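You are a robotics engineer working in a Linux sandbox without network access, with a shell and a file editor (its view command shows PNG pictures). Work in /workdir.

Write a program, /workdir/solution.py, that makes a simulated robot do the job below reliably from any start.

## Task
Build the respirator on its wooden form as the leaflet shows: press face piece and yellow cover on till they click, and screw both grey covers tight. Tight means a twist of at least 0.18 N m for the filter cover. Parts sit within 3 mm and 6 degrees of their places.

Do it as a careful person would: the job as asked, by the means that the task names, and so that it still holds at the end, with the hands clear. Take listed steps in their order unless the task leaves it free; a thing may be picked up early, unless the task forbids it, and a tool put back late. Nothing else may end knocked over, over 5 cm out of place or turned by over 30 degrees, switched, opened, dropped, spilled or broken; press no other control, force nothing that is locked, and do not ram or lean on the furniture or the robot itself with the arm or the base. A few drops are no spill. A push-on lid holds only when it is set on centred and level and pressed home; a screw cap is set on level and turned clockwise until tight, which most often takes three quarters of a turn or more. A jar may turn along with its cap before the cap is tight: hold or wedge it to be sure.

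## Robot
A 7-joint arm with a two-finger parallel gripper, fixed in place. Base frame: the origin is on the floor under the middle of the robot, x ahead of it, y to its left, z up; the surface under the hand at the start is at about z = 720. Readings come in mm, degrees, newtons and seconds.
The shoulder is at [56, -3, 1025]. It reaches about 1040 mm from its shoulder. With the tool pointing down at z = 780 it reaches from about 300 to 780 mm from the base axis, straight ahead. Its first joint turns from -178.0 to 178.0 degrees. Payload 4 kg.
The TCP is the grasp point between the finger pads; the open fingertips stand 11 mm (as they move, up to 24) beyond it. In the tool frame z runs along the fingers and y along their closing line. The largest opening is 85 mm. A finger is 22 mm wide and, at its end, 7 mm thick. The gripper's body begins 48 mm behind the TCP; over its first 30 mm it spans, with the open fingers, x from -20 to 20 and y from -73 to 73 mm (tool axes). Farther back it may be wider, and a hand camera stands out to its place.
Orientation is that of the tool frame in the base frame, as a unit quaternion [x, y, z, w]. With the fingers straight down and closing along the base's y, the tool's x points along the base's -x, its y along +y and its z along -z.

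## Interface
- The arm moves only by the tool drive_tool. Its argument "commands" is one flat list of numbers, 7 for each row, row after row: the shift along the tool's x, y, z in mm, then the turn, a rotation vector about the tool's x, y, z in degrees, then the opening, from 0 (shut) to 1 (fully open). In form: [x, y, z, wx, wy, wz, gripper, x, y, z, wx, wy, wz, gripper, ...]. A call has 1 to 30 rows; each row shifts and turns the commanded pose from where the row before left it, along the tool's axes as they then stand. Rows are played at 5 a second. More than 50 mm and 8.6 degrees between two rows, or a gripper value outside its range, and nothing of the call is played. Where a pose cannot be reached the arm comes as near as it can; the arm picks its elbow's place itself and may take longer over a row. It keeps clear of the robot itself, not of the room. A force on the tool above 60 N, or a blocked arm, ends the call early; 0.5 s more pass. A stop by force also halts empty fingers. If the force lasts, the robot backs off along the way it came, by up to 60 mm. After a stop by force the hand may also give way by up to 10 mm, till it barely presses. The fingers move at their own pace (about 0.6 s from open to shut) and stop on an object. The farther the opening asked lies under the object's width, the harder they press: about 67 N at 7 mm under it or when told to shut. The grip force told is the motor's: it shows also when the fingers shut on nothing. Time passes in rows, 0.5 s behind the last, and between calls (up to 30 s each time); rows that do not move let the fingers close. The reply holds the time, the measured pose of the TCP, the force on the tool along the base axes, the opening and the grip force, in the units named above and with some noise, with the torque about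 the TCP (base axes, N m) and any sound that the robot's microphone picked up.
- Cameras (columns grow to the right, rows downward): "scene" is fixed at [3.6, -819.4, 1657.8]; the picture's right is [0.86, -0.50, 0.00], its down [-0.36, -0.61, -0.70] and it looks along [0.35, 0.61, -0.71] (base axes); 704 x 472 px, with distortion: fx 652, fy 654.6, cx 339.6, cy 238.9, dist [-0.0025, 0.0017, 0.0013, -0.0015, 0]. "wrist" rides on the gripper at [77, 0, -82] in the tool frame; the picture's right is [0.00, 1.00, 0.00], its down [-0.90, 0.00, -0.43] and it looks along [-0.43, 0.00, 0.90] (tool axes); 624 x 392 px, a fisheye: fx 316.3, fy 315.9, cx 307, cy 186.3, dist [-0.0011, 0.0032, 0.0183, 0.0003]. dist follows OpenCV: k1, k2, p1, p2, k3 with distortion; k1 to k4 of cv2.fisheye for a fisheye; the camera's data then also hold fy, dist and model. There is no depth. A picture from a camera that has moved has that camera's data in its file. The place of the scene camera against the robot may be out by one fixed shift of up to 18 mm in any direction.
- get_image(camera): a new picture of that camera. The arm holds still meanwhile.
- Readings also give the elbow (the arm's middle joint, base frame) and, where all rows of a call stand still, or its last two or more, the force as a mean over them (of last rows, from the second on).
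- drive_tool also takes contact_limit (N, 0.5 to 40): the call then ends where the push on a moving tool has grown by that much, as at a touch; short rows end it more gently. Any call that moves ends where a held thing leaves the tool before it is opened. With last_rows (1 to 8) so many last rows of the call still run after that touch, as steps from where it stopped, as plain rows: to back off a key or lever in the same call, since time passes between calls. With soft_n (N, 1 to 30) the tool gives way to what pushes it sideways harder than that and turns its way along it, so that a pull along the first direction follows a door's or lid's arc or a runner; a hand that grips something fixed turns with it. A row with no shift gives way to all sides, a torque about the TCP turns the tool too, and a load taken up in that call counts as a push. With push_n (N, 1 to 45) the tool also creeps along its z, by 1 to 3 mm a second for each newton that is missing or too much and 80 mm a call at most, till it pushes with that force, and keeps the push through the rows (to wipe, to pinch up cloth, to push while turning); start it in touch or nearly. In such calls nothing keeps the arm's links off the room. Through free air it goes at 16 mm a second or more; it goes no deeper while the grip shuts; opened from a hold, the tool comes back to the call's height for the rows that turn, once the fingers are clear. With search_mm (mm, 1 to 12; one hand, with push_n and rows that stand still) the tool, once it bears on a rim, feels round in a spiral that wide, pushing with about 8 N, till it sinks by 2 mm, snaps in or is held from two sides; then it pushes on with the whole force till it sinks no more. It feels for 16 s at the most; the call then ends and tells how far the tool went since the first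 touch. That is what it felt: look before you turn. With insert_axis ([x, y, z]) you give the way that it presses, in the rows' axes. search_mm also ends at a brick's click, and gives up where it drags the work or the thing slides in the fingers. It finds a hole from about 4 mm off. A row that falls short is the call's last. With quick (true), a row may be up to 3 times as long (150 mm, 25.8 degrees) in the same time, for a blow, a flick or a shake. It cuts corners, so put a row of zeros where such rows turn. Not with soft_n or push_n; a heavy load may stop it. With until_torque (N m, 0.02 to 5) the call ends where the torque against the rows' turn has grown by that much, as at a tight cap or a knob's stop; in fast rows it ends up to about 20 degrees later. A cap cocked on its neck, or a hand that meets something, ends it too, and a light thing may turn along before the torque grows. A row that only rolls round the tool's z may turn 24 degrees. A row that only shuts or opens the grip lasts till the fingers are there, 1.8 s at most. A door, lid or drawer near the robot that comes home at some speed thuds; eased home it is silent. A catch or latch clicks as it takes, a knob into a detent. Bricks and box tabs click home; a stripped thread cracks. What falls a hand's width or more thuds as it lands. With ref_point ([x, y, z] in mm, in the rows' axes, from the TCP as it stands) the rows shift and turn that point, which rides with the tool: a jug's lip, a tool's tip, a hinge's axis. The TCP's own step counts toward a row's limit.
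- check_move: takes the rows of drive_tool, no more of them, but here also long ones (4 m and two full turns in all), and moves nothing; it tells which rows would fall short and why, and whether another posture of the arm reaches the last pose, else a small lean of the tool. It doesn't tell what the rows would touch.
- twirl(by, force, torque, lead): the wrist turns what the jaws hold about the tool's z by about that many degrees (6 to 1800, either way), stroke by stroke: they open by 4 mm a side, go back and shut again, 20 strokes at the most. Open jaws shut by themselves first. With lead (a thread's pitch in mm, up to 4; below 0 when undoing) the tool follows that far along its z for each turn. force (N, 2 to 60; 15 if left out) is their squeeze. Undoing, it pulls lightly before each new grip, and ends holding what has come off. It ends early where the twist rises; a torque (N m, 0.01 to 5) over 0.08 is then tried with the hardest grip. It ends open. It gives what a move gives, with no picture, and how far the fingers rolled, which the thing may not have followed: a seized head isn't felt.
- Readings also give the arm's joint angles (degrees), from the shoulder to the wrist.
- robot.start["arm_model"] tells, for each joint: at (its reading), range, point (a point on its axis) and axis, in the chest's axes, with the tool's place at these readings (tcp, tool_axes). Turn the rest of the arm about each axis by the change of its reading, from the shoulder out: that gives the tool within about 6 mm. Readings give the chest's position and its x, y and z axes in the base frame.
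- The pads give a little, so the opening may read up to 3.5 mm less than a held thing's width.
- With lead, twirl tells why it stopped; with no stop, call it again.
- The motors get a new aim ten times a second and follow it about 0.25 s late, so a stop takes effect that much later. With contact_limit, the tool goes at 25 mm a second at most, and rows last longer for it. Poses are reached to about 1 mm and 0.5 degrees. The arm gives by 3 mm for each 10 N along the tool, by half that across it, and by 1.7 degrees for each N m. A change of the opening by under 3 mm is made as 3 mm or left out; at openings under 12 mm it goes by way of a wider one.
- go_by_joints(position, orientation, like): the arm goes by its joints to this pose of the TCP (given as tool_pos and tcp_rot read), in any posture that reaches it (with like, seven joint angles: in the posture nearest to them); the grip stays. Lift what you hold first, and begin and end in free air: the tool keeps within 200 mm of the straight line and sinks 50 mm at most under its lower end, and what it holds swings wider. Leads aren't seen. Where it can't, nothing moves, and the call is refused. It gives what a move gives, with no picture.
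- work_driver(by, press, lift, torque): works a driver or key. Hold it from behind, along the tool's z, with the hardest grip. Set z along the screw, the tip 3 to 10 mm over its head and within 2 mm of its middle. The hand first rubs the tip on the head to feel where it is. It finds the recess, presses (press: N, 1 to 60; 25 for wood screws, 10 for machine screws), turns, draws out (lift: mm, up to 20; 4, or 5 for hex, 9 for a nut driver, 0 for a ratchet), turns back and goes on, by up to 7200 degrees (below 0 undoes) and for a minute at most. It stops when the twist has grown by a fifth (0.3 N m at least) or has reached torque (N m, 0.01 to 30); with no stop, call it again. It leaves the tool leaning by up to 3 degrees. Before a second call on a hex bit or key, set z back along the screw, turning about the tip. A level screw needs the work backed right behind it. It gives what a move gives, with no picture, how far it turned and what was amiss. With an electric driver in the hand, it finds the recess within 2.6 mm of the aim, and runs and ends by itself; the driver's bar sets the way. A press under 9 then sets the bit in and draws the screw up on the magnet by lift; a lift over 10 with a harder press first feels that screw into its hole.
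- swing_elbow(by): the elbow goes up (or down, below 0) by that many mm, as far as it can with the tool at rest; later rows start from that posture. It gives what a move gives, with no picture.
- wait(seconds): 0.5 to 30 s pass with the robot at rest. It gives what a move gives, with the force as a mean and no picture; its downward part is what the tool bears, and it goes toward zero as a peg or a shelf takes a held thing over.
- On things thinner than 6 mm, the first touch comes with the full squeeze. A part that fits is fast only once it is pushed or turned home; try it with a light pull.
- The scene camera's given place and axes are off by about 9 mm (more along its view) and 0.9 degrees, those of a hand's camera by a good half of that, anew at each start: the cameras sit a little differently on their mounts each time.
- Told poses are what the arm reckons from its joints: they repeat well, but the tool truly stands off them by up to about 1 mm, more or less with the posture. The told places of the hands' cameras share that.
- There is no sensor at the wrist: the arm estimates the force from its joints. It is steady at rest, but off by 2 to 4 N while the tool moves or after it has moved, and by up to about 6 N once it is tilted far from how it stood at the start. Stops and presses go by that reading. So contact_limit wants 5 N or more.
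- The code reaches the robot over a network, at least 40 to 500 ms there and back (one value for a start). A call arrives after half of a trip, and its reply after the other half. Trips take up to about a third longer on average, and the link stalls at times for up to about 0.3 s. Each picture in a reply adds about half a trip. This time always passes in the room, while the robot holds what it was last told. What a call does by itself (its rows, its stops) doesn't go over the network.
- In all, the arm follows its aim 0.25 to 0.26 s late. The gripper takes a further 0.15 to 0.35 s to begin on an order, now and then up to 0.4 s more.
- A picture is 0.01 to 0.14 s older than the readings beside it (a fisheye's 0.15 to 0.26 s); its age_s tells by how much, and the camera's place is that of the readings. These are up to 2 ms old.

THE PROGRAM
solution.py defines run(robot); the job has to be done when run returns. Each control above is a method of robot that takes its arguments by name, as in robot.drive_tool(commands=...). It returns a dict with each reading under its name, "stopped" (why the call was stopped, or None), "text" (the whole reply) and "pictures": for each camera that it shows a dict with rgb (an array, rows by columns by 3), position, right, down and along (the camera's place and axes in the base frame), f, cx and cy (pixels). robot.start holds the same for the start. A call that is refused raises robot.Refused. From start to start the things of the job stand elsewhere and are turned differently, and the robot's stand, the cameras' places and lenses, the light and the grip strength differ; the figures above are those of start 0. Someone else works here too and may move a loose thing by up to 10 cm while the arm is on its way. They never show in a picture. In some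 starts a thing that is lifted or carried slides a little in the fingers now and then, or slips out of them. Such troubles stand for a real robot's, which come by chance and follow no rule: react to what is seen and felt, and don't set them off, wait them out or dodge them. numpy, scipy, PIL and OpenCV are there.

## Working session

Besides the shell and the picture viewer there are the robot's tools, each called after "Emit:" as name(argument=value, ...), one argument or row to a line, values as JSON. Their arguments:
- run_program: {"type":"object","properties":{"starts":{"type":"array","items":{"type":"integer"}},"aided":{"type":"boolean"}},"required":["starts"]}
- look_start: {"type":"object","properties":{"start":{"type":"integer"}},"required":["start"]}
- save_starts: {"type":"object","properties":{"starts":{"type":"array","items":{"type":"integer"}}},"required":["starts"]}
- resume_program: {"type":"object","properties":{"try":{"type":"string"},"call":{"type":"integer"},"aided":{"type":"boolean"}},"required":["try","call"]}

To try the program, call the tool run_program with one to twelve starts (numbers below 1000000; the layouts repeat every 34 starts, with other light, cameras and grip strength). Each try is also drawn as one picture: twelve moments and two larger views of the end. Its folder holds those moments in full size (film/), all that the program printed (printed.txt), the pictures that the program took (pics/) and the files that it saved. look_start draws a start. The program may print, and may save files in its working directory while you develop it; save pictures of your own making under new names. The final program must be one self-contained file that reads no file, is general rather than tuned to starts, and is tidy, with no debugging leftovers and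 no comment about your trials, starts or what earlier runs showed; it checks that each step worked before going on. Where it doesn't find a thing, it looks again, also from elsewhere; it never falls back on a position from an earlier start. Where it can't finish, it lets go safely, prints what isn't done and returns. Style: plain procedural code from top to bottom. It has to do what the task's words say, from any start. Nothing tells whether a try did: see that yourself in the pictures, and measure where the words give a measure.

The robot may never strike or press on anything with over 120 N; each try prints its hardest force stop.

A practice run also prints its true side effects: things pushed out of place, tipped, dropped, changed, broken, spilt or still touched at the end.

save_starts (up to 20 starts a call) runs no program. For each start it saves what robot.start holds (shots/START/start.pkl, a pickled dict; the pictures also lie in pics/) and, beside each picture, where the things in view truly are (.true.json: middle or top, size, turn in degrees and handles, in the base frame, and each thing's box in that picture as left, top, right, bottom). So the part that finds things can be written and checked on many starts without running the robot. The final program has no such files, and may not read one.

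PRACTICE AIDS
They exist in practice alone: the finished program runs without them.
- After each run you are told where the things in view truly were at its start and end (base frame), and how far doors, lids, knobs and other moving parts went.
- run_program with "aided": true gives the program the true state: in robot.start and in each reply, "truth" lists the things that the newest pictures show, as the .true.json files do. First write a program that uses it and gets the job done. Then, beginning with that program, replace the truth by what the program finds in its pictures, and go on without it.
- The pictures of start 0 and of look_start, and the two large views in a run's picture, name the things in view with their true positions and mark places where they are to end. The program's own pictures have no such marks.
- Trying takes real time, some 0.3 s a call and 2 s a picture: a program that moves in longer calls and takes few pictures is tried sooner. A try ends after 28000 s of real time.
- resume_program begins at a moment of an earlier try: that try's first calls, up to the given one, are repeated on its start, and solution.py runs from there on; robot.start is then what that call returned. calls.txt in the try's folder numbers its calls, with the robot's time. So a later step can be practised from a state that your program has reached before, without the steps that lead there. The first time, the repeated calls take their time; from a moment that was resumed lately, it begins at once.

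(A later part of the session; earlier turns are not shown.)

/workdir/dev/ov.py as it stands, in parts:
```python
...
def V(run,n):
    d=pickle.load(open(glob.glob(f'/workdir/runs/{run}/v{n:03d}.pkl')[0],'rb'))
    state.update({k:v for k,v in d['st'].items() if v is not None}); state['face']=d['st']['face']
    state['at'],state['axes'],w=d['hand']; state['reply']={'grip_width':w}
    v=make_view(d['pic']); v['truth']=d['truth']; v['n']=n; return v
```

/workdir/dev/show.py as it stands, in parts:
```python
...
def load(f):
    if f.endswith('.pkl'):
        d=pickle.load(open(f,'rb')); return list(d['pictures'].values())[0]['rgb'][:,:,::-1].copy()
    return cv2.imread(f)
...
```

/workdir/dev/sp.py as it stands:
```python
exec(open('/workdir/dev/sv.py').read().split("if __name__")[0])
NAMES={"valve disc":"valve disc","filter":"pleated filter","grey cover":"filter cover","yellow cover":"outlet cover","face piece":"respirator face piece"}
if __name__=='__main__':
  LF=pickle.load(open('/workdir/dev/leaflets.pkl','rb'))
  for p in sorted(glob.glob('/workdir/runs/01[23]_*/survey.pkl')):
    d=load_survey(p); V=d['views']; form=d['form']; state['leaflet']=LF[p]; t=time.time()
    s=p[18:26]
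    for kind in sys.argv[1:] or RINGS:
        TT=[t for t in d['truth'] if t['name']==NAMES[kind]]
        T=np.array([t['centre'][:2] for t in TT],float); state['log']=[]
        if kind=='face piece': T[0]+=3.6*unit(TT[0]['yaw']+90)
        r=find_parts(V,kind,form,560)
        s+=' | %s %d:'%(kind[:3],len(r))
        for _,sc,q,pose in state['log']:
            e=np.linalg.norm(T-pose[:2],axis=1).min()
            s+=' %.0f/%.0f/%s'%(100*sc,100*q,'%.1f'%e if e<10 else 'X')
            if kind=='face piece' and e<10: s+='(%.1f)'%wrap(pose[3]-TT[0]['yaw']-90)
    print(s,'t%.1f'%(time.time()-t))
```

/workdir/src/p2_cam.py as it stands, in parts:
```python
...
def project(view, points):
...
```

```bash
cd /workdir; dev/L runs/020_start16/log.txt | sed -n '4,10p'; grep -m2 "changed by" runs/020_start16/log.txt | cut -c1-120; echo; dev/L runs/020_start11/log.txt | sed -n '4,40p' | grep -E "EXAM|plan|RAISES" | tail -12; echo; dev/L runs/020_start12/log.txt | grep -E "EXAM|plan_r|RAISES|DROPP|lower|check_hold" | grep -v "on purpose" | cut -c1-170 | tail -52
```

```text
 75.8 DROPPED face piece f 1.0
 105.0 EXAMINE face piece 18 guess [ 513.6 -166.2 724. ] got (([ 514.4, -162. , 779.1]), 'tilt 20') truth ([512.0, -162.0, 779.0], 20)
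 105.0 plan_righting [face piece,[ 512.2 -151.7 750. 2.8 19.5 4.2],arr] -> [[ 517.8 -171.1 820.9],182.82,5,1.61,58,0,43.30]
 130.7 grip [face piece,[ 512.2 -151.7 750. 2.8 19.5 4.2],[ 517.8 -171.1 820.9],182.82,0,43.30] RAISES Setback('the fingers met something on the way down to the face piece')
 159.0 EXAMINE face piece 24 guess [ 513.5 -166.9 724. ] got (([ 514.9, -161.8, 778.7]), 'tilt 20') truth ([512.0, -162.0, 779.0], 20)
 159.0 plan_righting [face piece,[ 512.6 -151.5 749.6 2.8 19.4 4.3],arr] -> [[ 518.3 -170.8 820.5],182.78,5,1.47,58,0,43.30]
 184.1 grip [face piece,[ 512.6 -151.5 749.6 2.8 19.4 4.3],[ 518.3 -170.8 820.5],182.78,0,43.30] RAISES Setback('the fingers met something on the way down to the face piece')
 130.7    reply [ 517.5 -170.9  827. ] F [-1.7, -0.3, 2.2] Tz 0.2 w 58.0 | in row 7: the force on the tool changed by as
 184.1    reply [ 519.  -170.8  826.9] F [-1.4, 0.9, 2.2] Tz -0.07 w 58.0 | in row 7: the force on the tool changed by a

 770.5 plan_righting [face piece,[421.1 -48.6 679.1 186.8 -32.3 8.3],arr] -> [[429.1 -17.5 744. ],186.81,0,-13.40,58,0,43.30]
 793.5 grip [face piece,[421.1 -48.6 679.1 186.8 -32.3 8.3],[429.1 -17.5 744. ],186.81,0,43.30] RAISES Setback('the fingers met something on the way down to the face piece')
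 823.0 EXAMINE face piece 119 guess [ 177.8 -486.2 712. ] got (([ 169.6, -485.7, 722.9]), 'tilt 25') truth None
 823.0 plan_righting [face piece,[ 156.5 -484.6 694.8 1.5 2.2 24.9],arr] -> [[ 187.9 -486.6 762.3],181.46,25,0.13,58,0,43.30]
 846.8 grip [face piece,[ 156.5 -484.6 694.8 1.5 2.2 24.9],[ 187.9 -486.6 762.3],181.46,0,43.30] RAISES Setback('the fingers met something on the way down to the face piece')
 878.4 EXAMINE face piece 125 guess [ -74.5 -504.5 748. ] got (([ -92.9, -497.7, 770.6]), 'tilt 25') truth None
 878.4 plan_righting [face piece,[ -80.5 -501.4 742.5 350.6 -7.2 -23.6],arr] -> [[-110.6 -493.2 810.1],350.58,25,0.48,58,0,43.30]
 896.8 grip [face piece,[ -80.5 -501.4 742.5 350.6 -7.2 -23.6],[-110.6 -493.2 810.1],350.58,0,43.30] RAISES Setback('the fingers met something on the way down to the face piece')
 922.9 EXAMINE face piece 131 guess [-167.8 24.7 748. ] got (([-116.7, 39.8, 819.2]), 'tilt 16') truth None
 922.9 plan_righting [face piece,[-114. 31.7 789.4 216.3 -15.2 -5.1],arr] -> [[-121.4 45.3 861.4],396.28,10,15.00,58,0,43.30]
 946.5 grip [face piece,[-114. 31.7 789.4 216.3 -15.2 -5.1],[-121.4 45.3 861.4],396.28,0,43.30] RAISES Setback('the fingers met something on the way down to the face piece')
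 964.7 EXAMINE face piece 137 guess [-176.9 206.6 712. ] got (([-142.5, 191.5, 698.6]), 'tilt 31') truth None

 549.5 plan_righting [valve disc,[ 511.3 458.7 732.8 0. -47.1 -106.7],arr] -> [[494.7 466. 744.4],156.18,-55,40.00,36,21,23]
 614.2 EXAMINE valve disc 74 guess [352.4 555.5 724. ] got (([353.4, 555.5, 730. ]), 'tilt 0') truth ([353.0, 555.0, 729.0], 0)
 639.6 check_hold [{}] -> 0.65
 652.1 lower [valve disc,1] -> True
 677.7 DROPPED valve disc f 0.4
 707.0 EXAMINE valve disc 87 guess [344.2 305.9 724. ] got (([344.2, 305.9, 730. ]), 'tilt 0') truth ([344.0, 306.0, 729.0], 0)
 707.0 plan_righting [valve disc,[344.2 305.9 721. 0. 0. 0. ],arr] -> [[344.2 305.9 753.2],230.00,0,0.00,20,0,7]
 765.1 EXAMINE valve disc 93 guess [492.2 332.5 748. ] got None truth ([464.0, 331.0, 788.0], 0)
 776.9 EXAMINE valve disc 96 guess [519.7 332.5 712. ] got None truth None
 790.0 EXAMINE valve disc 99 guess [269.7 290. 712. ] got (([271. , 291.4, 730. ]), 'tilt 5') truth ([270.0, 291.0, 729.0], 0)
 815.2 check_hold [{}] -> 0.12
 837.1 lower [valve disc,2] -> True
 865.5 DROPPED filter f 1.0
 896.1 EXAMINE filter 112 guess [416.8 384.2 796. ] got (([416.8, 384.2, 807. ]), 'tilt 7') truth ([417.0, 384.0, 807.0], 5)
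 896.1 plan_righting [filter,[415.7 384.9 796.1 0. 3.6 5.6],arr] -> [[418. 383.4 823.3],147.54,5,-1.62,66,44,47.30]
 953.5 EXAMINE filter 118 guess [332.2 471.8 712. ] got (([332.2, 472.8, 732. ]), 'tilt 0') truth ([331.0, 473.0, 731.0], 0)
 977.8 check_hold [{}] -> 1.70
 982.8 lower [filter,0] -> True
1010.5 DROPPED filter f 0.1
1039.7 EXAMINE filter 131 guess [434.7 250.5 724. ] got (([435.7, 250.5, 742. ]), 'tilt 0') truth ([435.0, 250.0, 741.0], 0)
1039.7 plan_righting [filter,[435.7 250.5 731. 0. 0. 0. ],arr] -> [[435.7 250.5 758.4],230.00,0,0.00,66,44,47.30]
1098.7 EXAMINE filter 137 guess [527.1 247. 712. ] got (([526.1, 247. , 732. ]), 'tilt 0') truth ([526.0, 247.0, 731.0], 0)
1124.2 check_hold [{}] -> 2.52
1129.1 lower [filter,1] -> True
1155.8 DROPPED grey cover f 0.5
1186.0 EXAMINE grey cover 150 guess [632.5 208.2 736. ] got None truth ([663.0, 192.0, 732.0], 0)
1201.8 EXAMINE grey cover 153 guess [310. 225.7 736. ] got (([304. , 216.7, 734. ]), 'tilt 0') truth ([304.0, 216.0, 732.0], 180)
1228.0 check_hold [{}] -> 1.31
1249.3 lower [grey cover,0] -> False
1293.6 EXAMINE grey cover 162 guess [320.6 462.9 736. ] got (([321.6, 462.9, 734. ]), 'tilt 0') truth ([321.0, 461.0, 732.0], 180)
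1309.9 approach [grey cover,[321.6 462.9 720. 0. 0. 0. ]] RAISES Setback('the grey cover is not where it was seen')
1336.5 EXAMINE grey cover 170 guess [320.8 461. 724. ] got (([320.8, 462. , 733. ]), 'tilt 180') truth ([321.0, 461.0, 732.0], 180)
1336.5 plan_righting [grey cover,[320.8 462. 744. 0. 0. 180. ],arr] -> [[320.8 471.1 745. ],270.00,35,-55.00,76,0,59.30]
1352.7 grip [grey cover,[320.8 462. 744. 0. 0. 180. ],[320.8 471.1 745. ],270.00,0,59.30] RAISES Setback('the fingers met something on the way down to the grey cover')
1383.9 EXAMINE grey cover 176 guess [323.1 462. 736. ] got (([321.1, 462. , 734. ]), 'tilt 0') truth ([321.0, 461.0, 732.0], 180)
1401.4 approach [grey cover,[321.1 462. 720. 0. 0. 0. ]] RAISES Setback('the grey cover is not where it was seen')
1428.6 EXAMINE grey cover 184 guess [321.4 461.7 736. ] got (([321.4, 461.7, 734. ]), 'tilt 0') truth ([321.0, 461.0, 732.0], 180)
1445.3 approach [grey cover,[321.4 461.7 720. 0. 0. 0. ]] RAISES Setback('the grey cover is not where it was seen')
1472.5 EXAMINE grey cover 192 guess [321.6 461.3 724. ] got (([321.6, 461.3, 733. ]), 'tilt 180') truth ([321.0, 461.0, 732.0], 180)
1472.5 plan_righting [grey cover,[321.6 461.3 744. 0. 0. 180. ],arr] -> [[321.6 470.4 745. ],270.00,35,-55.00,76,0,59.30]
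1488.7 grip [grey cover,[321.6 461.3 744. 0. 0. 180. ],[321.6 470.4 745. ],270.00,0,59.30] RAISES Setback('the fingers met something on the way down to the grey cover')
1518.3 EXAMINE grey cover 198 guess [321.4 462. 736. ] got (([321.4, 462. , 734. ]), 'tilt 0') truth ([321.0, 461.0, 732.0], 180)
1536.5 approach [grey cover,[321.4 462. 720. 0. 0. 0. ]] RAISES Setback('the grey cover is not where it was seen')
1563.1 EXAMINE grey cover 206 guess [320.8 461.3 724. ] got (([320.8, 461.3, 733. ]), 'tilt 180') truth ([321.0, 461.0, 732.0], 180)
1563.1 plan_righting [grey cover,[320.8 461.3 744. 0. 0. 180. ],arr] -> [[320.8 470.4 745. ],270.00,35,-55.00,76,0,59.30]
1580.6 grip [grey cover,[320.8 461.3 744. 0. 0. 180. ],[320.8 470.4 745. ],270.00,0,59.30] RAISES Setback('the fingers met something on the way down to the grey cover')
1610.6 EXAMINE grey cover 212 guess [322.8 461.1 724. ] got (([320.8, 462.1, 733. ]), 'tilt 180') truth ([321.0, 461.0, 732.0], 180)
1610.6 plan_righting [grey cover,[320.8 462.1 744. 0. 0. 180. ],arr] -> [[320.8 471.2 745. ],270.00,35,-55.00,76,0,59.30]
1628.2 grip [grey cover,[320.8 462.1 744. 0. 0. 180. ],[320.8 471.2 745. ],270.00,0,59.30] RAISES Setback('the fingers met something on the way down to the grey cover')
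1657.8 EXAMINE grey cover 218 guess [323. 462.3 736. ] got (([321. , 462.3, 734. ]), 'tilt 0') truth ([321.0, 461.0, 732.0], 180)
1676.9 approach [grey cover,[321. 462.3 720. 0. 0. 0. ]] RAISES Setback('the grey cover is not where it was seen')
1676.9 build [grey cover,0] RAISES Unfinished('the grey cover could not be put on')
```

```bash
cd /workdir; awk '$1>1336 && $1<1384' runs/020_start12/log.txt | cut -c1-200 | head; grep -n "" runs/020_start12/calls.txt | awk '$2>1335 && $2<1356' ; dev/L runs/020_start11/log.txt | sed -n '4,14p'; cat > dev/t5.py <<'E'
exec(open('/workdir/dev/ov.py').read())
rows=[]
for run,n in (('020_start12',162),('020_start11',18)):
    e=pickle.load(open(f'runs/{run}/e{n:03d}.pkl','rb')); vs=[V(run,n+i) for i in range(3)]
    rows.append(np.hstack([cv2.resize(cv2.getRectSubPix(bgr(v),(200,160) if n>100 else (400,320),tuple(project(v,np.array(e['t']['centre'])).tolist())),(400,320),interpolation=cv2.INTER_CUBIC) for v in vs]))
cv2.imwrite('dev/t.png',np.vstack(rows))
E
python3 dev/t5.py
```

```text
1336.5 how_it_lies [[{},{},{}],grey cover,[320.8 461. 724. 0. 0. 0. ]] -> [[320.8 462. 744. 0. 0. 180. ],1.47]
1336.5 EXAMINE grey cover 170 guess [320.8 461.  724. ] got (array([320.8, 462. , 733. ]), 'tilt 180') truth ([321.0, 461.0, 732.0], 180)
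1336.5 plan_righting [grey cover,[320.8 462. 744. 0. 0. 180. ],arr] -> [[320.8 471.1 745. ],270.00,35,-55.00,76,0,59.30]
1352.7 grip [grey cover,[320.8 462. 744. 0. 0. 180. ],[320.8 471.1 745. ],270.00,0,59.30] RAISES Setback('the fingers met something on the way down to the grey cover')
1372.0 suspects [[{},{},{}],grey cover,[320.6 477. 743.8],260] -> [[323.1 462. 736. 0. 0. 0. ],[475.6 319.5 712. 0. 0. 0. ],[455.6 339.5 772. 0. 0. 0. ],[430.6 337. 760. 0. 0. 0. ],[438.1 359.5 796. 0
1383.9 how_it_lies [[{},{},{}],grey cover,[323.1 462. 736. 0. 0. 0. ]] -> [[321.1 462. 723. 0. 0. 0. ],1.10]
1383.9 EXAMINE grey cover 176 guess [323.1 462.  736. ] got (array([321.1, 462. , 734. ]), 'tilt 0') truth ([321.0, 461.0, 732.0], 180)
1383.9 recover [grey cover] -> [321.1 462. 720. 0. 0. 0. ]
782:782 1336.5 s drive_tool
783:783 1336.7 s get_image
784:784 1341.1 s drive_tool
785:785 1345.8 s drive_tool
786:786 1347.8 s drive_tool
787:787 1349.5 s drive_tool
788:788 1350.5 s drive_tool
789:789 1352.7 s drive_tool
790:790 1353.8 s drive_tool
791:791 1355.1 s drive_tool
 70.8 DROPPED face piece f 0.3
 99.9 EXAMINE face piece 18 guess [457.7 13. 712. ] got None truth ([459.0, 13.0, 757.0], 6)
 126.8 EXAMINE face piece 21 guess [ 253.7 -131. 712. ] got None truth None
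 150.6 EXAMINE face piece 24 guess [245.7 45. 712. ] got None truth None
 175.2 EXAMINE face piece 27 guess [ 273.7 -115. 736. ] got None truth None
 235.2 EXAMINE face piece 37 guess [ 289. -633. 724.] got None truth None
 260.2 EXAMINE face piece 40 guess [ 313. -605. 748.] got None truth None
 285.2 EXAMINE face piece 43 guess [ 269. -513. 736.] got None truth None
 319.0 EXAMINE face piece 46 guess [249. 275. 712.] got None truth None
 374.8 EXAMINE face piece 56 guess [485. 3. 784.] got (([379. , -46.1, 784.9]), 'tilt 29') truth ([459.0, 13.0, 757.0], 6)
 374.8 plan_righting [face piece,[369.9 -57.8 757.6 316.6 -22.5 17.5],arr] -> [[386.1 -34.8 825. ],496.63,-5,-2.06,58,0,43.30]
```

View /workdir/dev/t.png

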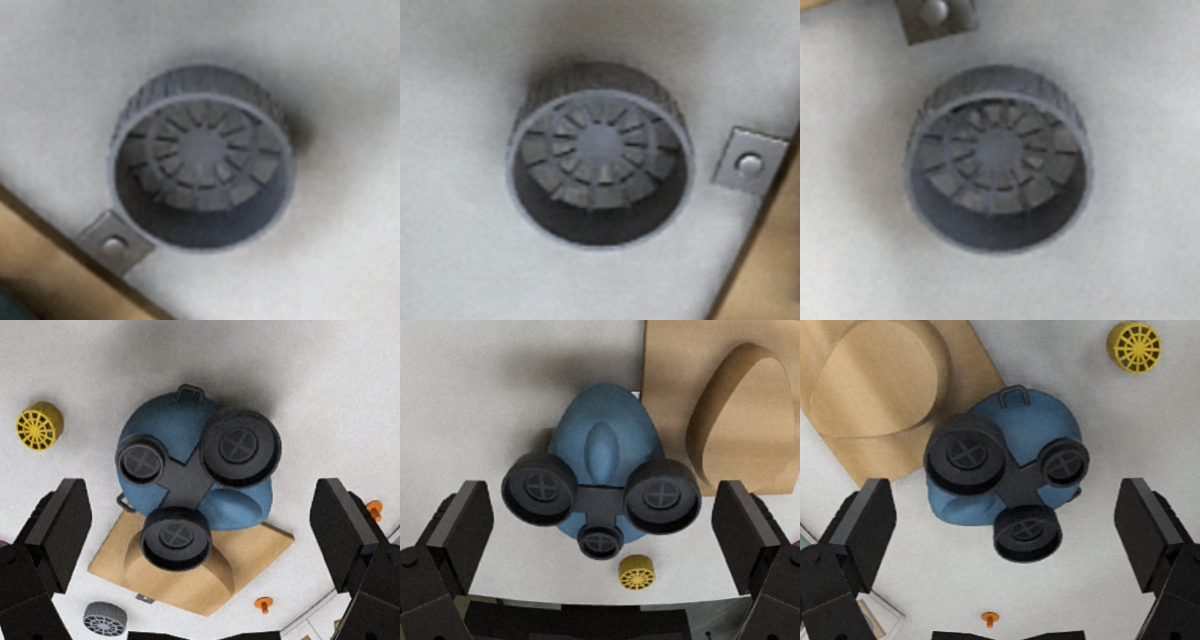

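```bash
cd /workdir; ls; ls src dev; wc -l src/*.py; cat dev/build.sh; cat src/p0_head.py src/p1_arm.py
```

```text
dev
pics
runs
shots
solution.py
src
src_v17
start0
dev:
L
a.jpg
all_scene.jpg
all_wrist.jpg
b.jpg
base.py
base2.py
build.sh
c.jpg
c_all.png
c_filter.png
c_grey.png
c_valve.png
c_yellow.png
cases.pkl
col.py
dl9.npy
drop.py
ds.py
edit.py
fp.py
geo1.py
geo2.py
geo3.py
geo4.py
geo5.py
geo6.py
geo7.py
geo8.py
geo9.py
leaflets.pkl
lf.py
lf2.py
log.py
off.py
ov.py
r1.py
sheet.py
show.py
sp.py
sv.py
t.png
t1.py
t2.py
t3.py
t4.py
t5.py
t6.py
t7.py
vis.py

src:
p0_head.py
p1_arm.py
p2_cam.py
p3_fit.py
p4_survey.py
p5_find.py
p5b_lie.py
p6_take.py
p7_build.py
  120 src/p0_head.py
  118 src/p1_arm.py
  114 src/p2_cam.py
  100 src/p3_fit.py
  110 src/p4_survey.py
   99 src/p5_find.py
  143 src/p5b_lie.py
  346 src/p6_take.py
  186 src/p7_build.py
 1336 total
#!/bin/bash
cd /workdir; cat src/p0*.py src/p1*.py src/p2*.py src/p3*.py src/p4*.py src/p5_*.py src/p5b*.py src/p6*.py src/p7*.py "$@" > solution.py
"""Build the respirator on its wooden form, in the order of the leaflet.

Lengths are in mm, angles in degrees, places in the base frame. A pose of a part is
[x, y, z of its foot, turn, tilt about x, tilt about y]. The hand's heading is the
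direction in which its camera looks across the table.
"""
from functools import lru_cache

import cv2
import numpy as np
from scipy.ndimage import gaussian_filter1d
from scipy.optimize import least_squares
from scipy.spatial.transform import Rotation

TABLE = 720.0
CAMERA_AT = np.array([77.0, 0.0, -82.0])
BOARD_HALF, BOARD_THICK, FORM_TOP = 84.9, 9.8, 43.5
CUP_APART, OUTLET_BACK = 44.0, 52.0
LEAFLET_WIDE, LEAFLET_TALL, LEAFLET_DEEP, LEAFLET_LEAN = 420.0, 265.0, 195.0, 30.0
NEAR, FAR, WHOLE = 1, -1, 0
UP = np.array([0.0, 0.0, 1.0])

# The steps of the leaflet: a part, and the cup (0, 1) or the outlet (2) where it goes.
STEPS = [("face piece", None), ("valve disc", 0), ("valve disc", 1), ("valve disc", 2),
         ("filter", 0), ("filter", 1), ("grey cover", 0), ("grey cover", 1), ("yellow cover", 2)]

# Round edges of each part: ahead, left, radius, height, and the half that the camera sees.
RINGS = {
    "valve disc": [(0, 0, 12.5, 1.8, FAR), (0, 0, 12.5, 0.1, NEAR)],
    "seated valve": [(0, 0, 12.5, 1.8, WHOLE), (0, 0, 3.9, 18, WHOLE)],
    "filter": [(0, 0, 24, 21.8, FAR), (0, 0, 23.9, 19.2, NEAR), (0, 0, 24, 0.6, NEAR), (0, 0, 9, 22, WHOLE)],
    "grey cover": [(0, 0, 29.5, 23.7, FAR), (0, 0, 29.5, 0, NEAR), (0, 0, 27.6, 23.7, WHOLE),
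                   (0, 0, 19.3, 23.7, WHOLE), (0, 0, 16.6, 23.7, WHOLE), (0, 0, 8.2, 23.7, WHOLE)],
    "yellow cover": [(0, 0, 19.1, 21, FAR), (0, 0, 19.1, 1, NEAR), (0, 0, 17, 21.8, WHOLE)],
    "cup": [(0, 0, 27, 61.3, FAR), (0, 0, 26.8, 42.3, NEAR), (0, 0, 24.7, 61.3, FAR),
            (0, 0, 24.6, 50.7, FAR), (0, 0, 12.9, 47, FAR), (0, 0, 13.9, 50.2, NEAR)],
    "outlet": [(0, 0, 16.3, 53.8, FAR), (0, 0, 13, 47, FAR), (0, 0, 14, 54.6, NEAR),
               (0, 0, 16.5, 46.8, NEAR), (0, 0, 19.3, 43.2, NEAR)],
}
SOCKETS = [("cup", 0, CUP_APART), ("cup", 0, -CUP_APART), ("outlet", -OUTLET_BACK, 0)]
RINGS["face piece"] = [(ahead, left, *ring[2:]) for kind, ahead, left in SOCKETS for ring in RINGS[kind]]

# How each part looks from above at a height: colour, weight, and patches (ahead, left, inner and outer radius).
PATTERNS = {
    "valve disc": (2, [("orange", 1, [(0, 0, 0, 12.5)]), ("orange", -1, [(0, 0, 15, 24)])]),
    "filter": (22, [("pink", 1, [(0, 0, 9, 24)]), ("pink", -1, [(0, 0, 26, 36)])]),
    "grey cover": (23, [("ribbed", 1, [(0, 0, 0, 29.5)]), ("ribbed", -1, [(0, 0, 33, 43)])]),
    "yellow cover": (21, [("yellow", 1, [(0, 0, 0, 19)]), ("yellow", -1, [(0, 0, 21, 31)])]),
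    "face piece": (58, [
        ("black", 0.6, [(0, -CUP_APART, 0, 27), (0, CUP_APART, 0, 27), (-OUTLET_BACK, 0, 0, 17), (-12, 0, 0, 18)]),
        ("blue", 0.4, [(32, 0, 0, 18), (-32, -27, 0, 9), (-32, 27, 0, 9)]),
        ("black", -0.4, [(36, 0, 0, 24), (-38, -34, 0, 16), (-38, 34, 0, 16), (0, -84, 0, 12), (0, 84, 0, 12)])]),
}

# The small parts as stacks of tubes (inner and outer radius, lower and upper end), with the height
# of their middle, their colour, and how well their edges must match a picture.
SOLIDS = {
    "valve disc": ([(0, 12.5, 0, 2), (0, 3.9, 2, 18)], 4, "orange", 0.22),
    "filter": ([(9, 24, 0, 2.6), (9, 24, 2.6, 19.4), (9, 24, 19.4, 22)], 11, "pink", 0.4),
    "grey cover": ([(27.6, 29.5, 0, 23.7), (16.6, 19.3, 22.7, 23.7), (0, 8.2, 22.7, 23.7)], 12, "grey", 0.45),
    "yellow cover": ([(17, 19.1, 0, 21.7), (0, 5, 20.7, 21.7)], 11, "yellow", 0.35),
}

# The bare form and the face piece on it as columns: ahead, left, top over the table, radius.
FORM_COLUMNS = [(-20, 0, FORM_TOP, 40), (25, 0, FORM_TOP, 30)]
FACE_COLUMNS = [(-10, 0, 36, 60), (36, 0, 44, 34), (0, 0, 58, 45), (30, 0, 60, 22), (-OUTLET_BACK, 0, 67.6, 19),
                (-25, 68, 32, 10), (-25, -68, 32, 10), (0, CUP_APART, 63, 27), (0, -CUP_APART, 63, 27)]
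FACE_COLUMNS += [(26 * np.cos(angle), left + 26 * np.sin(angle), 74.3, 1.3)
                 for left in (CUP_APART, -CUP_APART) for angle in np.radians(np.arange(0, 360, 10))]

# Opening to come with, height of the fingertips over the foot, opening to shut to, width held, opening to let go.
GRIPS = {
    "face piece": (58, 52.5, 0, 43.3, 58), "valve disc": (30, 9.5, 0, 7, 18), "filter": (66, 13.5, 44, 47.3, 58),
    "grey cover": (76, 6, 0, 59.3, 74), "yellow cover": (56, 7, 0, 37.9, 52),
}

# Heights of each part's foot over the table: clear of what it must pass, set on, and home.
LEVELS = {
    "face piece": (50, 14.5, 13), "valve disc": (70, 59.3, 59.3), "filter": (80, 63, 63),
    "grey cover": (88, 70.7, 64.3), "yellow cover": (71, 60.5, 59),
}

# Hue range and least saturation of each colour, against the white of the table.
COLOURS = {
    "wood": (24, 46, 0.22), "orange": (8, 38, 0.55), "yellow": (41, 62, 0.45),
    "pink": (305, 350, 0.3), "blue": (195, 222, 0.25),
}

state = {}


class Unfinished(Exception):
    """The job cannot go on."""


class Setback(Exception):
    """A try at a step went wrong; the step can be begun again."""


def unit(angle):
    return np.array([np.cos(np.radians(angle)), np.sin(np.radians(angle))])


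def bearing(vector):
    return np.degrees(np.arctan2(vector[1], vector[0]))


def wrap(angle):
    return (angle + 180) % 360 - 180


def rotation(vector):
    return Rotation.from_rotvec(vector, degrees=True).as_matrix()


def beside(pose, ahead, left):
    """The point on the plan that lies so far ahead and to the left of a pose."""
    return pose[:2] + ahead * unit(pose[3]) + left * unit(pose[3] + 90)


# ---------------------------------------------------------------- the arm

def tool_axes(heading, lean=0.0):
    """Fingers down; a positive lean swings their tips toward the heading."""
    return rotation([0, 0, heading]) @ rotation([0, -lean, 0]) @ np.diag([-1.0, 1.0, -1.0])


def tip_length(opening):
    """How far the fingertips stand beyond the TCP at an opening."""
    return np.interp(opening, [0, 13, 25, 38, 50, 59, 72, 85], [24, 24.3, 23.9, 22.8, 21, 19, 15.5, 11])


def listen(reply):
    state["heard"] += [line for line in reply["text"].splitlines() if line.startswith("heard")]
    return reply


def heard(*sounds):
    return any(sound in line for line in state["heard"] for sound in sounds)


def note(reply):
    state["reply"] = reply
    state["at"] = np.array(reply["tool_pos"], float)
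    state["axes"] = Rotation.from_quat(reply["tcp_rot"]).as_matrix()
    return listen(reply)


def outward(place):
    """The heading at which the wrist is in the middle of its range over a place."""
    return bearing(place[:2] - state["shoulder"][:2]) + 180


def adopt_pose():
    """Take the measured pose as the commanded one, with the wrist's winding."""
    axes, roll = state["axes"], state["reply"]["joint angles"][6]
    heading = bearing(axes[:, 1]) - 90
    turn = wrap(heading - outward(state["at"]))
    if abs(turn) > 90 and turn * roll < 0:
        turn += 360 * np.sign(roll)
    state["aim"], state["aim_axes"] = state["at"].copy(), axes
    state["heading"] = outward(state["at"]) + turn
    state["lean"] = np.degrees(np.arcsin(axes[:2, 2] @ unit(heading)))
    state["opening"] = min(85.0, state["reply"]["grip_width"])


def move(place=None, heading=None, lean=None, opening=None, step=40.0, rest=0, **options):
    """Go in a straight line; the heading is reached the way that the wrist allows."""
    start, axes = state["aim"], state["aim_axes"]
    place = start if place is None else np.array(place, float)
    heading = state["heading"] + (0 if heading is None else wrap(heading - state["heading"]))
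    if abs(heading - outward(place)) > 188:
        heading = outward(place) + wrap(heading - outward(place))
    lean = state["lean"] if lean is None else lean
    if opening is not None:
        state["opening"] = opening
    way, turn, tip = place - start, heading - state["heading"], lean - state["lean"]
    count = int(np.ceil(max(np.linalg.norm(way) / step, np.hypot(turn, tip) / 8, 1)))
    rows, poses = [], [axes]
    for i in range(1, count + 1):
        poses.append(tool_axes(state["heading"] + turn * i / count, state["lean"] + tip * i / count))
        spin = Rotation.from_matrix(poses[-2].T @ poses[-1]).as_rotvec(degrees=True)
        rows.append([*(poses[-2].T @ way / count), *spin, state["opening"] / 85])
    rows += [[0, 0, 0, 0, 0, 0, state["opening"] / 85]] * rest
    for first in range(0, len(rows), 30):
        commands = [float(value) for row in rows[first:first + 30] for value in row]
        reply = note(state["robot"].drive_tool(commands=commands, **options))
        if reply["stopped"]:
            break
    state.update(aim=place, aim_axes=poses[-1], heading=heading, lean=lean)
    if reply["stopped"] or "push_n" in options:
        opening = state["opening"]
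        if abs(turn) + abs(tip) > 1 or "until_torque" in options:
            adopt_pose()
        elif "push_n" in options or not way.any():
            state["aim"] = state["at"].copy()
        else:
            state["aim"] = start + way * (way @ (state["at"] - start)) / (way @ way)
        state["opening"] = opening
    return reply


def rise(height, **options):
    return move([*state["aim"][:2], height], **options)


def reachable(place, axes):
    """Whether elbow and wrist stay well within their ranges at a pose of the tool."""
    upper, fore, hand = state["links"]
    way = place - hand * axes[:, 2] - state["shoulder"]
    elbow = np.degrees(np.arccos(np.clip((way @ way - upper ** 2 - fore ** 2) / (2 * upper * fore), -1, 1)))
    slope = bearing([np.hypot(*way[:2]), way[2]]) - bearing(fore * unit(0) + upper * unit(elbow))
    forearm = [*(unit(slope)[0] * unit(bearing(way))), unit(slope)[1]]
    return 26 < elbow < 142 and axes[:, 2] @ forearm > np.cos(np.radians(112))


def measure_arm(start):
    """The place of the shoulder, and the lengths of upper arm, forearm and hand."""
    model = start["arm_model"]
    points = np.array(model["point"]) + start["chest position"]
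    state["shoulder"] = np.array([*points[0, :2], points[1, 2]])
    state["links"] = np.linalg.norm(np.diff([*model["point"][1:6:2], model["tcp"]], axis=0), axis=1)


def unwind(place):
    """Go by the joints into the plain posture, elbow up and camera outward."""
    heading = outward(place)
    try:
        note(state["robot"].go_by_joints(
            position=[float(value) for value in place],
            orientation=Rotation.from_matrix(tool_axes(heading)).as_quat().tolist(),
            like=[float(heading - 180), 20.0, 0.0, 85.0, 0.0, 75.0, 0.0]))
    except state["robot"].Refused:
        move(place, heading, 0)
        return
    state.update(aim=np.array(place, float), aim_axes=tool_axes(heading), heading=heading, lean=0.0)
```

```bash
cd /workdir; cat src/p2_cam.py src/p3_fit.py src/p4_survey.py
```

```text
# ---------------------------------------------------------------- pictures

def make_view(picture):
    """A picture with its colours referred to the white of the table."""
    left, _, right = np.linalg.svd(np.array([picture["right"], picture["down"], picture["along"]], float).T)
    rgb = picture["rgb"].astype(np.float32)
    least = rgb.min(axis=2)
    rgb /= np.median(rgb[least >= np.percentile(least, 88)], axis=0)
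    return {**picture, "told_axes": left @ right, "rgb": rgb, "tone": np.sqrt(rgb + 0.01),
            "hsv": cv2.cvtColor(cv2.GaussianBlur(rgb, (0, 0), 0.7), cv2.COLOR_RGB2HSV),
            "hand": (state["at"], state["axes"], state["reply"]["grip_width"])}


def look(camera="wrist"):
    return make_view(listen(state["robot"].get_image(camera=camera))["pictures"][camera])


def camera_pose(view):
    """The told pose of a camera; for the wrist, with its mounting error taken out."""
    axes = view["told_axes"]
    if view["model"] != "fisheye":
        return np.array(view["position"], float), axes
    place = view["hand"][0] + view["hand"][1] @ CAMERA_AT
    return place + axes @ state["mount"][:3], axes @ rotation(state["mount"][3:])


def project(view, points):
    place, axes = camera_pose(view)
    local = (points - place) @ axes
    across, k = np.hypot(local[..., 0], local[..., 1]) + 1e-9, view["dist"]
    if view["model"] == "fisheye":
        angle = np.arctan2(across, local[..., 2])
        square = angle * angle
        scale = angle * (1 + square * (k[0] + square * (k[1] + square * (k[2] + square * k[3])))) / across
    else:
        scale = 1 / np.maximum(local[..., 2], 1)
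    return np.stack([view["cx"] + view["f"] * scale * local[..., 0],
                     view["cy"] + view["fy"] * scale * local[..., 1]], axis=-1)


def sample(image, pixels, method=cv2.INTER_LINEAR):
    pixels = pixels.astype(np.float32)
    return cv2.remap(image, pixels[..., 0], pixels[..., 1], method)


def open_part(view):
    """Where the picture shows the room and not the fingers."""
    if "open" not in view:
        view["open"] = np.zeros(view["rgb"].shape[:2], np.float32)
        view["open"][4:-4, 4:-4] = 1
        if view["model"] == "fisheye":
            place, axes, opening = view["hand"]
            tip, inner = tip_length(opening), opening / 2
            for side in (-1, 1):
                for shape in ([(inner - 1, tip), (inner + 8, tip), (inner - 1, -25), (inner + 8, -25)],
                              [(inner + 5, tip - 12), (inner + 16, tip - 12), (inner, -30), (inner + 22, -30)]):
                    corners = np.array([[x, side * y, z] for y, z in shape for x in (-11.5, 11.5)])
                    outline = cv2.convexHull(project(view, place + corners @ axes.T).astype(np.int32))
                    cv2.fillConvexPoly(view["open"], outline, 0)
            knuckles = int(project(view, place + axes @ [15, inner, tip - 34])[1])
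            columns = np.abs(np.arange(view["open"].shape[1]) - view["cx"]) > 2.4 * inner
            view["open"][knuckles:, columns] = 0
    return view["open"]


def coloured(view, colour):
    hue, saturation, value = cv2.split(view["hsv"])
    if colour == "ribbed":
        window = cv2.getStructuringElement(cv2.MORPH_ELLIPSE, (9, 9))
        mask = (saturation * value < 0.1) & (value < 0.74) & (cv2.erode(value, window) < 0.68 * cv2.dilate(value, window))
    elif colour == "grey":
        mask = (saturation * value < 0.1) & (value > 0.25) & (value < 0.74)
    elif colour == "black":
        mask = (value < 0.5) & (saturation * value < 0.07)
    elif colour == "bright":
        mask = saturation * value > 0.14
    elif colour == "white":
        mask = (saturation < 0.16) & (value > 0.5)
    else:
        low, high, least = COLOURS[colour]
        mask = (hue > low) & (hue < high) & (saturation > least) & (value > 0.08)
    return mask.astype(np.float32)


def plan_grid(centre, half, pitch, height):
    steps = np.arange(-half, half + 1e-6, pitch)
    x, y = np.meshgrid(centre[0] + steps, centre[1] + steps)
    return np.stack([x, y, np.full_like(x, height)], axis=-1)


def share(plan, seen, shape):
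    """For each place, the share of a shape laid there that has a colour, and that is seen."""
    shape = shape.astype(np.float32) / shape.sum()
    cover = cv2.filter2D(seen, -1, shape, borderType=cv2.BORDER_CONSTANT)
    return cv2.filter2D(plan * seen, -1, shape, borderType=cv2.BORDER_CONSTANT) / np.maximum(cover, 0.05), cover


def spot_form(view):
    """Score and rough pose of the wooden square that is best seen in a picture."""
    grid = plan_grid([450, 0], 800, 5, TABLE + BOARD_THICK)
    pixels = project(view, grid)
    wood, seen = sample(coloured(view, "wood"), pixels), sample(open_part(view), pixels)
    local, best = plan_grid([0, 0], 165, 5, 0)[..., :2], (0.0, None)
    for turn in range(0, 90, 5):
        reach = np.maximum(np.abs(local @ unit(turn)), np.abs(local @ unit(turn + 90)))
        inside, cover = share(wood, seen, reach < BOARD_HALF)
        around, cover_around = share(wood, seen, (reach > BOARD_HALF) & (reach < BOARD_HALF + 30))
        score = (inside - 1.5 * around) * (cover > 0.7) * (cover_around > 0.6)
        if score.max() > best[0]:
            x, y, _ = grid.reshape(-1, 3)[score.argmax()]
            best = (score.max(), np.array([x, y, TABLE, turn, 0, 0]))
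    return best


# ---------------------------------------------------------------- fitting outlines to edges

def pose_axes(pose):
    return rotation([pose[4], pose[5], 0]) @ rotation([0, 0, pose[3]])


def outline(kind, eye):
    """Points on the edges of a thing and their outward normals, for an eye in its own frame."""
    points, normals = [], []
    if kind == "board":
        for side in range(0, 360, 90):
            normal = np.array([*unit(side), 0])
            height = 0 if eye @ normal > BOARD_HALF else BOARD_THICK
            for along in np.linspace(-78, 78, 40):
                points.append(BOARD_HALF * normal + [*(along * unit(side + 90)), height])
                normals.append(normal)
    elif kind == "form":
        cos, sin = unit(np.arange(0, 360, 4))
        points = np.stack([56.2 * cos - 1.7, 37.6 * sin * (1 - 0.39 * cos), np.full_like(cos, FORM_TOP)], axis=1)
        normals = np.cross(np.roll(points, -1, axis=0) - np.roll(points, 1, axis=0), [0, 0, 1])
    elif kind == "squeezed valve":
        cos, sin = unit(np.arange(-60, 61, 4))
        points = np.concatenate([np.stack([12.5 * cos, 10.2 * sin, 0 * cos + z], axis=1) for z in (0, 2)])
        normals = points * [10.2 ** 2, 12.5 ** 2, 0]
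    else:
        for ahead, left, radius, height, side in RINGS[kind]:
            for angle in np.linspace(0, 360, int(30 + 1.5 * radius), endpoint=False):
                normal = np.array([*unit(angle), 0])
                point = radius * normal + [ahead, left, height]
                if side * (normal @ (eye - point)) >= 0:
                    points.append(point)
                    normals.append(normal)
    return np.array(points), np.array(normals) / np.linalg.norm(normals, axis=1, keepdims=True)


def find_edges(view, kind, pose, reach, slack):
    """Match an outline to a picture: shift it by up to reach pixels, then each point by up to slack."""
    axes = pose_axes(pose)
    points, normals = outline(kind, (camera_pose(view)[0] - pose[:3]) @ axes)
    pixels = project(view, pose[:3] + points @ axes.T)
    along = project(view, pose[:3] + (points + 0.1 * np.cross(normals, [0, 0, 1])) @ axes.T) - pixels
    along /= np.linalg.norm(along, axis=1, keepdims=True)
    across = along[:, ::-1] * [-1, 1]
    seen = sample(open_part(view), pixels[None])[0] > 0.9
    steps = np.arange(-reach - slack - 2, reach + slack + 2.01, 0.25)
    lines = pixels[:, None] + steps[:, None] * across[:, None]
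    profile = sum(sample(view["tone"], lines + k * along[:, None], cv2.INTER_CUBIC) for k in (-1, 0, 1)) / 3
    slope = 4 * gaussian_filter1d(profile, 2.5, axis=1, order=1)
    strength = np.linalg.norm(slope + 1.0 * (slope - slope.mean(axis=2, keepdims=True)), axis=2) * seen[:, None]
    shifts = plan_grid([0, 0], reach, 0.5, 0)[..., :2].reshape(-1, 2)
    offsets = shifts[np.linalg.norm(shifts, axis=1) <= reach] @ across.T
    each = np.arange(len(points))
    votes = np.sqrt(strength)[each, np.rint((offsets - steps[0]) * 4).astype(int)].sum(axis=1)
    window = np.abs(steps - offsets[votes.argmax()][:, None]) <= slack
    best = np.clip((strength * window).argmax(axis=1), 1, len(steps) - 2)
    before, peak, after = (strength[each, best + k] for k in (-1, 0, 1))
    offset = steps[best] + 0.125 * np.clip((before - after) / (before - 2 * peak + after - 1e-9), -1, 1)
    weight = np.clip(peak / 0.06, 0, 1) * (peak >= before) * (peak >= after) * (peak > 0.008)
    return {"view": view, "points": points, "pixels": pixels + offset[:, None] * across,
            "across": across, "weight": weight, "seen": seen}


def misfit(edges, pose):
    pixels = project(edges["view"], pose[:3] + edges["points"] @ pose_axes(pose).T)
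    return ((pixels - edges["pixels"]) * edges["across"]).sum(axis=1)


def fit(views, kind, guess, freedom, reach=10, calibrate=False):
    """Refine a pose from pictures, and tell what share of the outline lies on edges.

    freedom holds, row by row, the changes of pose that are to be expected. With
    calibrate, the wrist camera's mounting error is refined along with the pose.
    """
    freedom, count = np.array(freedom, float), len(freedom)
    mount_spread = np.array([5, 5, 8, 0.6, 0.6, 0.6])
    values = np.concatenate([np.zeros(count), state["mount"] / mount_spread if calibrate else []])

    def apply(values):
        if calibrate:
            state["mount"] = values[count:] * mount_spread
        return guess + values[:count] @ freedom

    def errors(values):
        pose = apply(values)
        scaled = np.concatenate([misfit(edges, pose) * edges["weight"] for edges in found]) / spread
        return np.concatenate([np.sign(scaled) * np.sqrt(np.log1p(scaled ** 2)), values])

    for shift, slack in ((reach, max(2, reach / 4)), (min(reach, 3), 2), (1, 1.5), (0.5, 1.25)):
        found = [find_edges(view, kind, apply(values), shift, slack) for view in views]
        spread = max(0.5, shift / 3)
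        values = least_squares(errors, values, max_nfev=25).x
    pose = apply(values)
    hits = sum(((np.abs(misfit(edges, pose)) < 0.9) * (edges["weight"] > 0.3)).sum() for edges in found)
    return pose, hits / max(sum(edges["seen"].sum() for edges in found), 20)


def on_table(turning=False):
    return [[20, 0, 0, 0, 0, 0], [0, 20, 0, 0, 0, 0]] + turning * [[0, 0, 0, 10, 0, 0]]


# ---------------------------------------------------------------- getting to know the table

def by_leaflet(points):
    """How far points lie behind the leaflet's face, beyond its side edges, and above the table."""
    pose = state["leaflet"]
    offsets, height = points[..., :2] - pose[:2], points[..., 2] - TABLE
    return (offsets @ unit(pose[3]) - height * np.tan(np.radians(LEAFLET_LEAN)),
            np.abs(offsets @ unit(pose[3] + 90)) - pose[4], height)


def off_leaflet(place):
    """The nearest place at which the upright hand is free to turn without touching the leaflet."""
    if state["leaflet"] is None:
        return place
    return place - max(by_leaflet(place + 80 * UP)[0] + 135, 0) * np.array([*unit(state["leaflet"][3]), 0])


def look_from(place, height, heading):
    """Take a picture with the camera over a place, or as near to that as the arm reaches."""
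    axes = tool_axes(heading)
    target = off_leaflet(np.array([*(place - (axes @ CAMERA_AT)[:2]), height]))
    for _ in range(60):
        if reachable(target, axes):
            break
        away = target[:2] - state["shoulder"][:2]
        target[:2] += 8 * np.sign(450 - np.linalg.norm(away)) * away / np.linalg.norm(away)
    move(target, heading, 0, rest=1)
    return look()


def find_form(start):
    """Rough pose of the form: from the first pictures, else from a sweep over the table."""
    score, form = max((spot_form(make_view(picture)) for picture in start["pictures"].values()), key=lambda f: f[0])
    directions = [0, 35, -35, 70, -70]
    for _ in range(len(directions) + 1):
        place = form[:2] if score > 0.55 else state["shoulder"][:2] + 480 * unit(directions.pop(0))
        heading = outward(place)
        if "unwound" not in state:
            state["unwound"] = True
            unwind(np.array([*(state["shoulder"][:2] - 430 * unit(heading)), TABLE + 300]))
        score, form = spot_form(look_from(place - 70 * unit(heading), TABLE + 290, heading))
        if score > 0.7 and np.linalg.norm(form[:2] - place) < 120:
            return form
        if score <= 0.55:
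            score, form = spot_form(look("scene"))
        if score <= 0.55 and not directions:
            break
    raise Unfinished("the wooden form was not found")


def calibrate(form):
    """Look at the form from several sides: that gives its pose and the camera's mounting error."""
    views = []
    for turn, height, aside in ((0, 250, 0), (-90, 150, 0), (0, 120, -100), (0, 120, 100), (90, 150, 0)):
        heading = outward(form) + turn
        place = form[:2] - 0.25 * (height + 80) * unit(heading) + aside * unit(heading + 90)
        views.append(look_from(place, TABLE + height, heading))
    form, _ = fit(views[:1], "board", form, on_table(True), reach=16)
    form, _ = fit(views, "board", form, on_table(True), reach=24, calibrate=True)
    form, quality = fit(views, "board", form, on_table(True), reach=4, calibrate=True)
    if quality < 0.6:
        raise Unfinished("the wooden form was not seen clearly")
    ways = [form + [0, 0, 0, turn, 0, 0] for turn in range(0, 360, 90)]
    return max(ways, key=lambda way: sum(find_edges(view, "form", way, 1, 1)["weight"].sum() for view in views))


def sight_lines(view, pixels):
    place, axes = camera_pose(view)
    lens = np.array([[view["f"], 0, view["cx"]], [0, view["fy"], view["cy"]], [0, 0, 1]])
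    flat = cv2.fisheye.undistortPoints(np.array(pixels).reshape(-1, 1, 2), lens, np.array(view["dist"]))[:, 0]
    ways = np.column_stack([flat, np.ones(len(flat))]) @ axes.T
    return place, ways / np.linalg.norm(ways, axis=1, keepdims=True)


def triangulate(one, other):
    """The points in space of the marks that two wrist pictures have in common."""
    marks = [cv2.SIFT_create(contrastThreshold=0.02).detectAndCompute(
        np.clip(230 * view["tone"].mean(axis=2), 0, 255).astype(np.uint8), open_part(view).astype(np.uint8))
        for view in (one, other)]
    pairs = [best for best, second in cv2.BFMatcher().knnMatch(marks[0][1], marks[1][1], k=2)
             if best.distance < 0.8 * second.distance]
    if not pairs:
        return np.zeros((0, 3))
    start, ways = sight_lines(one, [marks[0][0][pair.queryIdx].pt for pair in pairs])
    end, other_ways = sight_lines(other, [marks[1][0][pair.trainIdx].pt for pair in pairs])
    normals = np.cross(ways, other_ways)
    sines = np.linalg.norm(normals, axis=1) + 1e-9
    depths = (np.cross(end - start, other_ways) * normals).sum(axis=1) / sines ** 2
    meet = (np.abs(normals @ (end - start)) < 1.5 * sines) & (depths > 100) & (sines > 0.07)
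    return (start + depths[:, None] * ways)[meet]


def find_leaflet(rows):
    """The middle of the leaflet's lower edge, the way that it leans, and its half width."""
    points = np.concatenate([triangulate(*pair) for row in rows for pair in zip(row, row[1:])])
    points = points[(points[:, 2] > TABLE + 30) & (points[:, 2] < TABLE + LEAFLET_TALL)]
    face, pose = points[:0], None
    for turn in range(360):
        feet = points[:, :2] @ unit(turn) - (points[:, 2] - TABLE) * np.tan(np.radians(LEAFLET_LEAN))
        together = np.abs(feet - feet[:, None]) < 4
        if len(feet) and together.sum(axis=1).max() > len(face):
            chosen = together[together.sum(axis=1).argmax()]
            face, pose = points[chosen], np.array([*(feet[chosen].mean() * unit(turn)), TABLE, turn])
    if len(face) < 25:
        return None
    right, left = np.sort(face[:, :2] @ unit(pose[3] + 90))[[1, -2]]
    pose[:2] = beside(pose, 0, (left + right) / 2)
    return np.array([*pose, max(LEAFLET_WIDE - (left - right) / 2, (left - right) / 2 + 5)])
```

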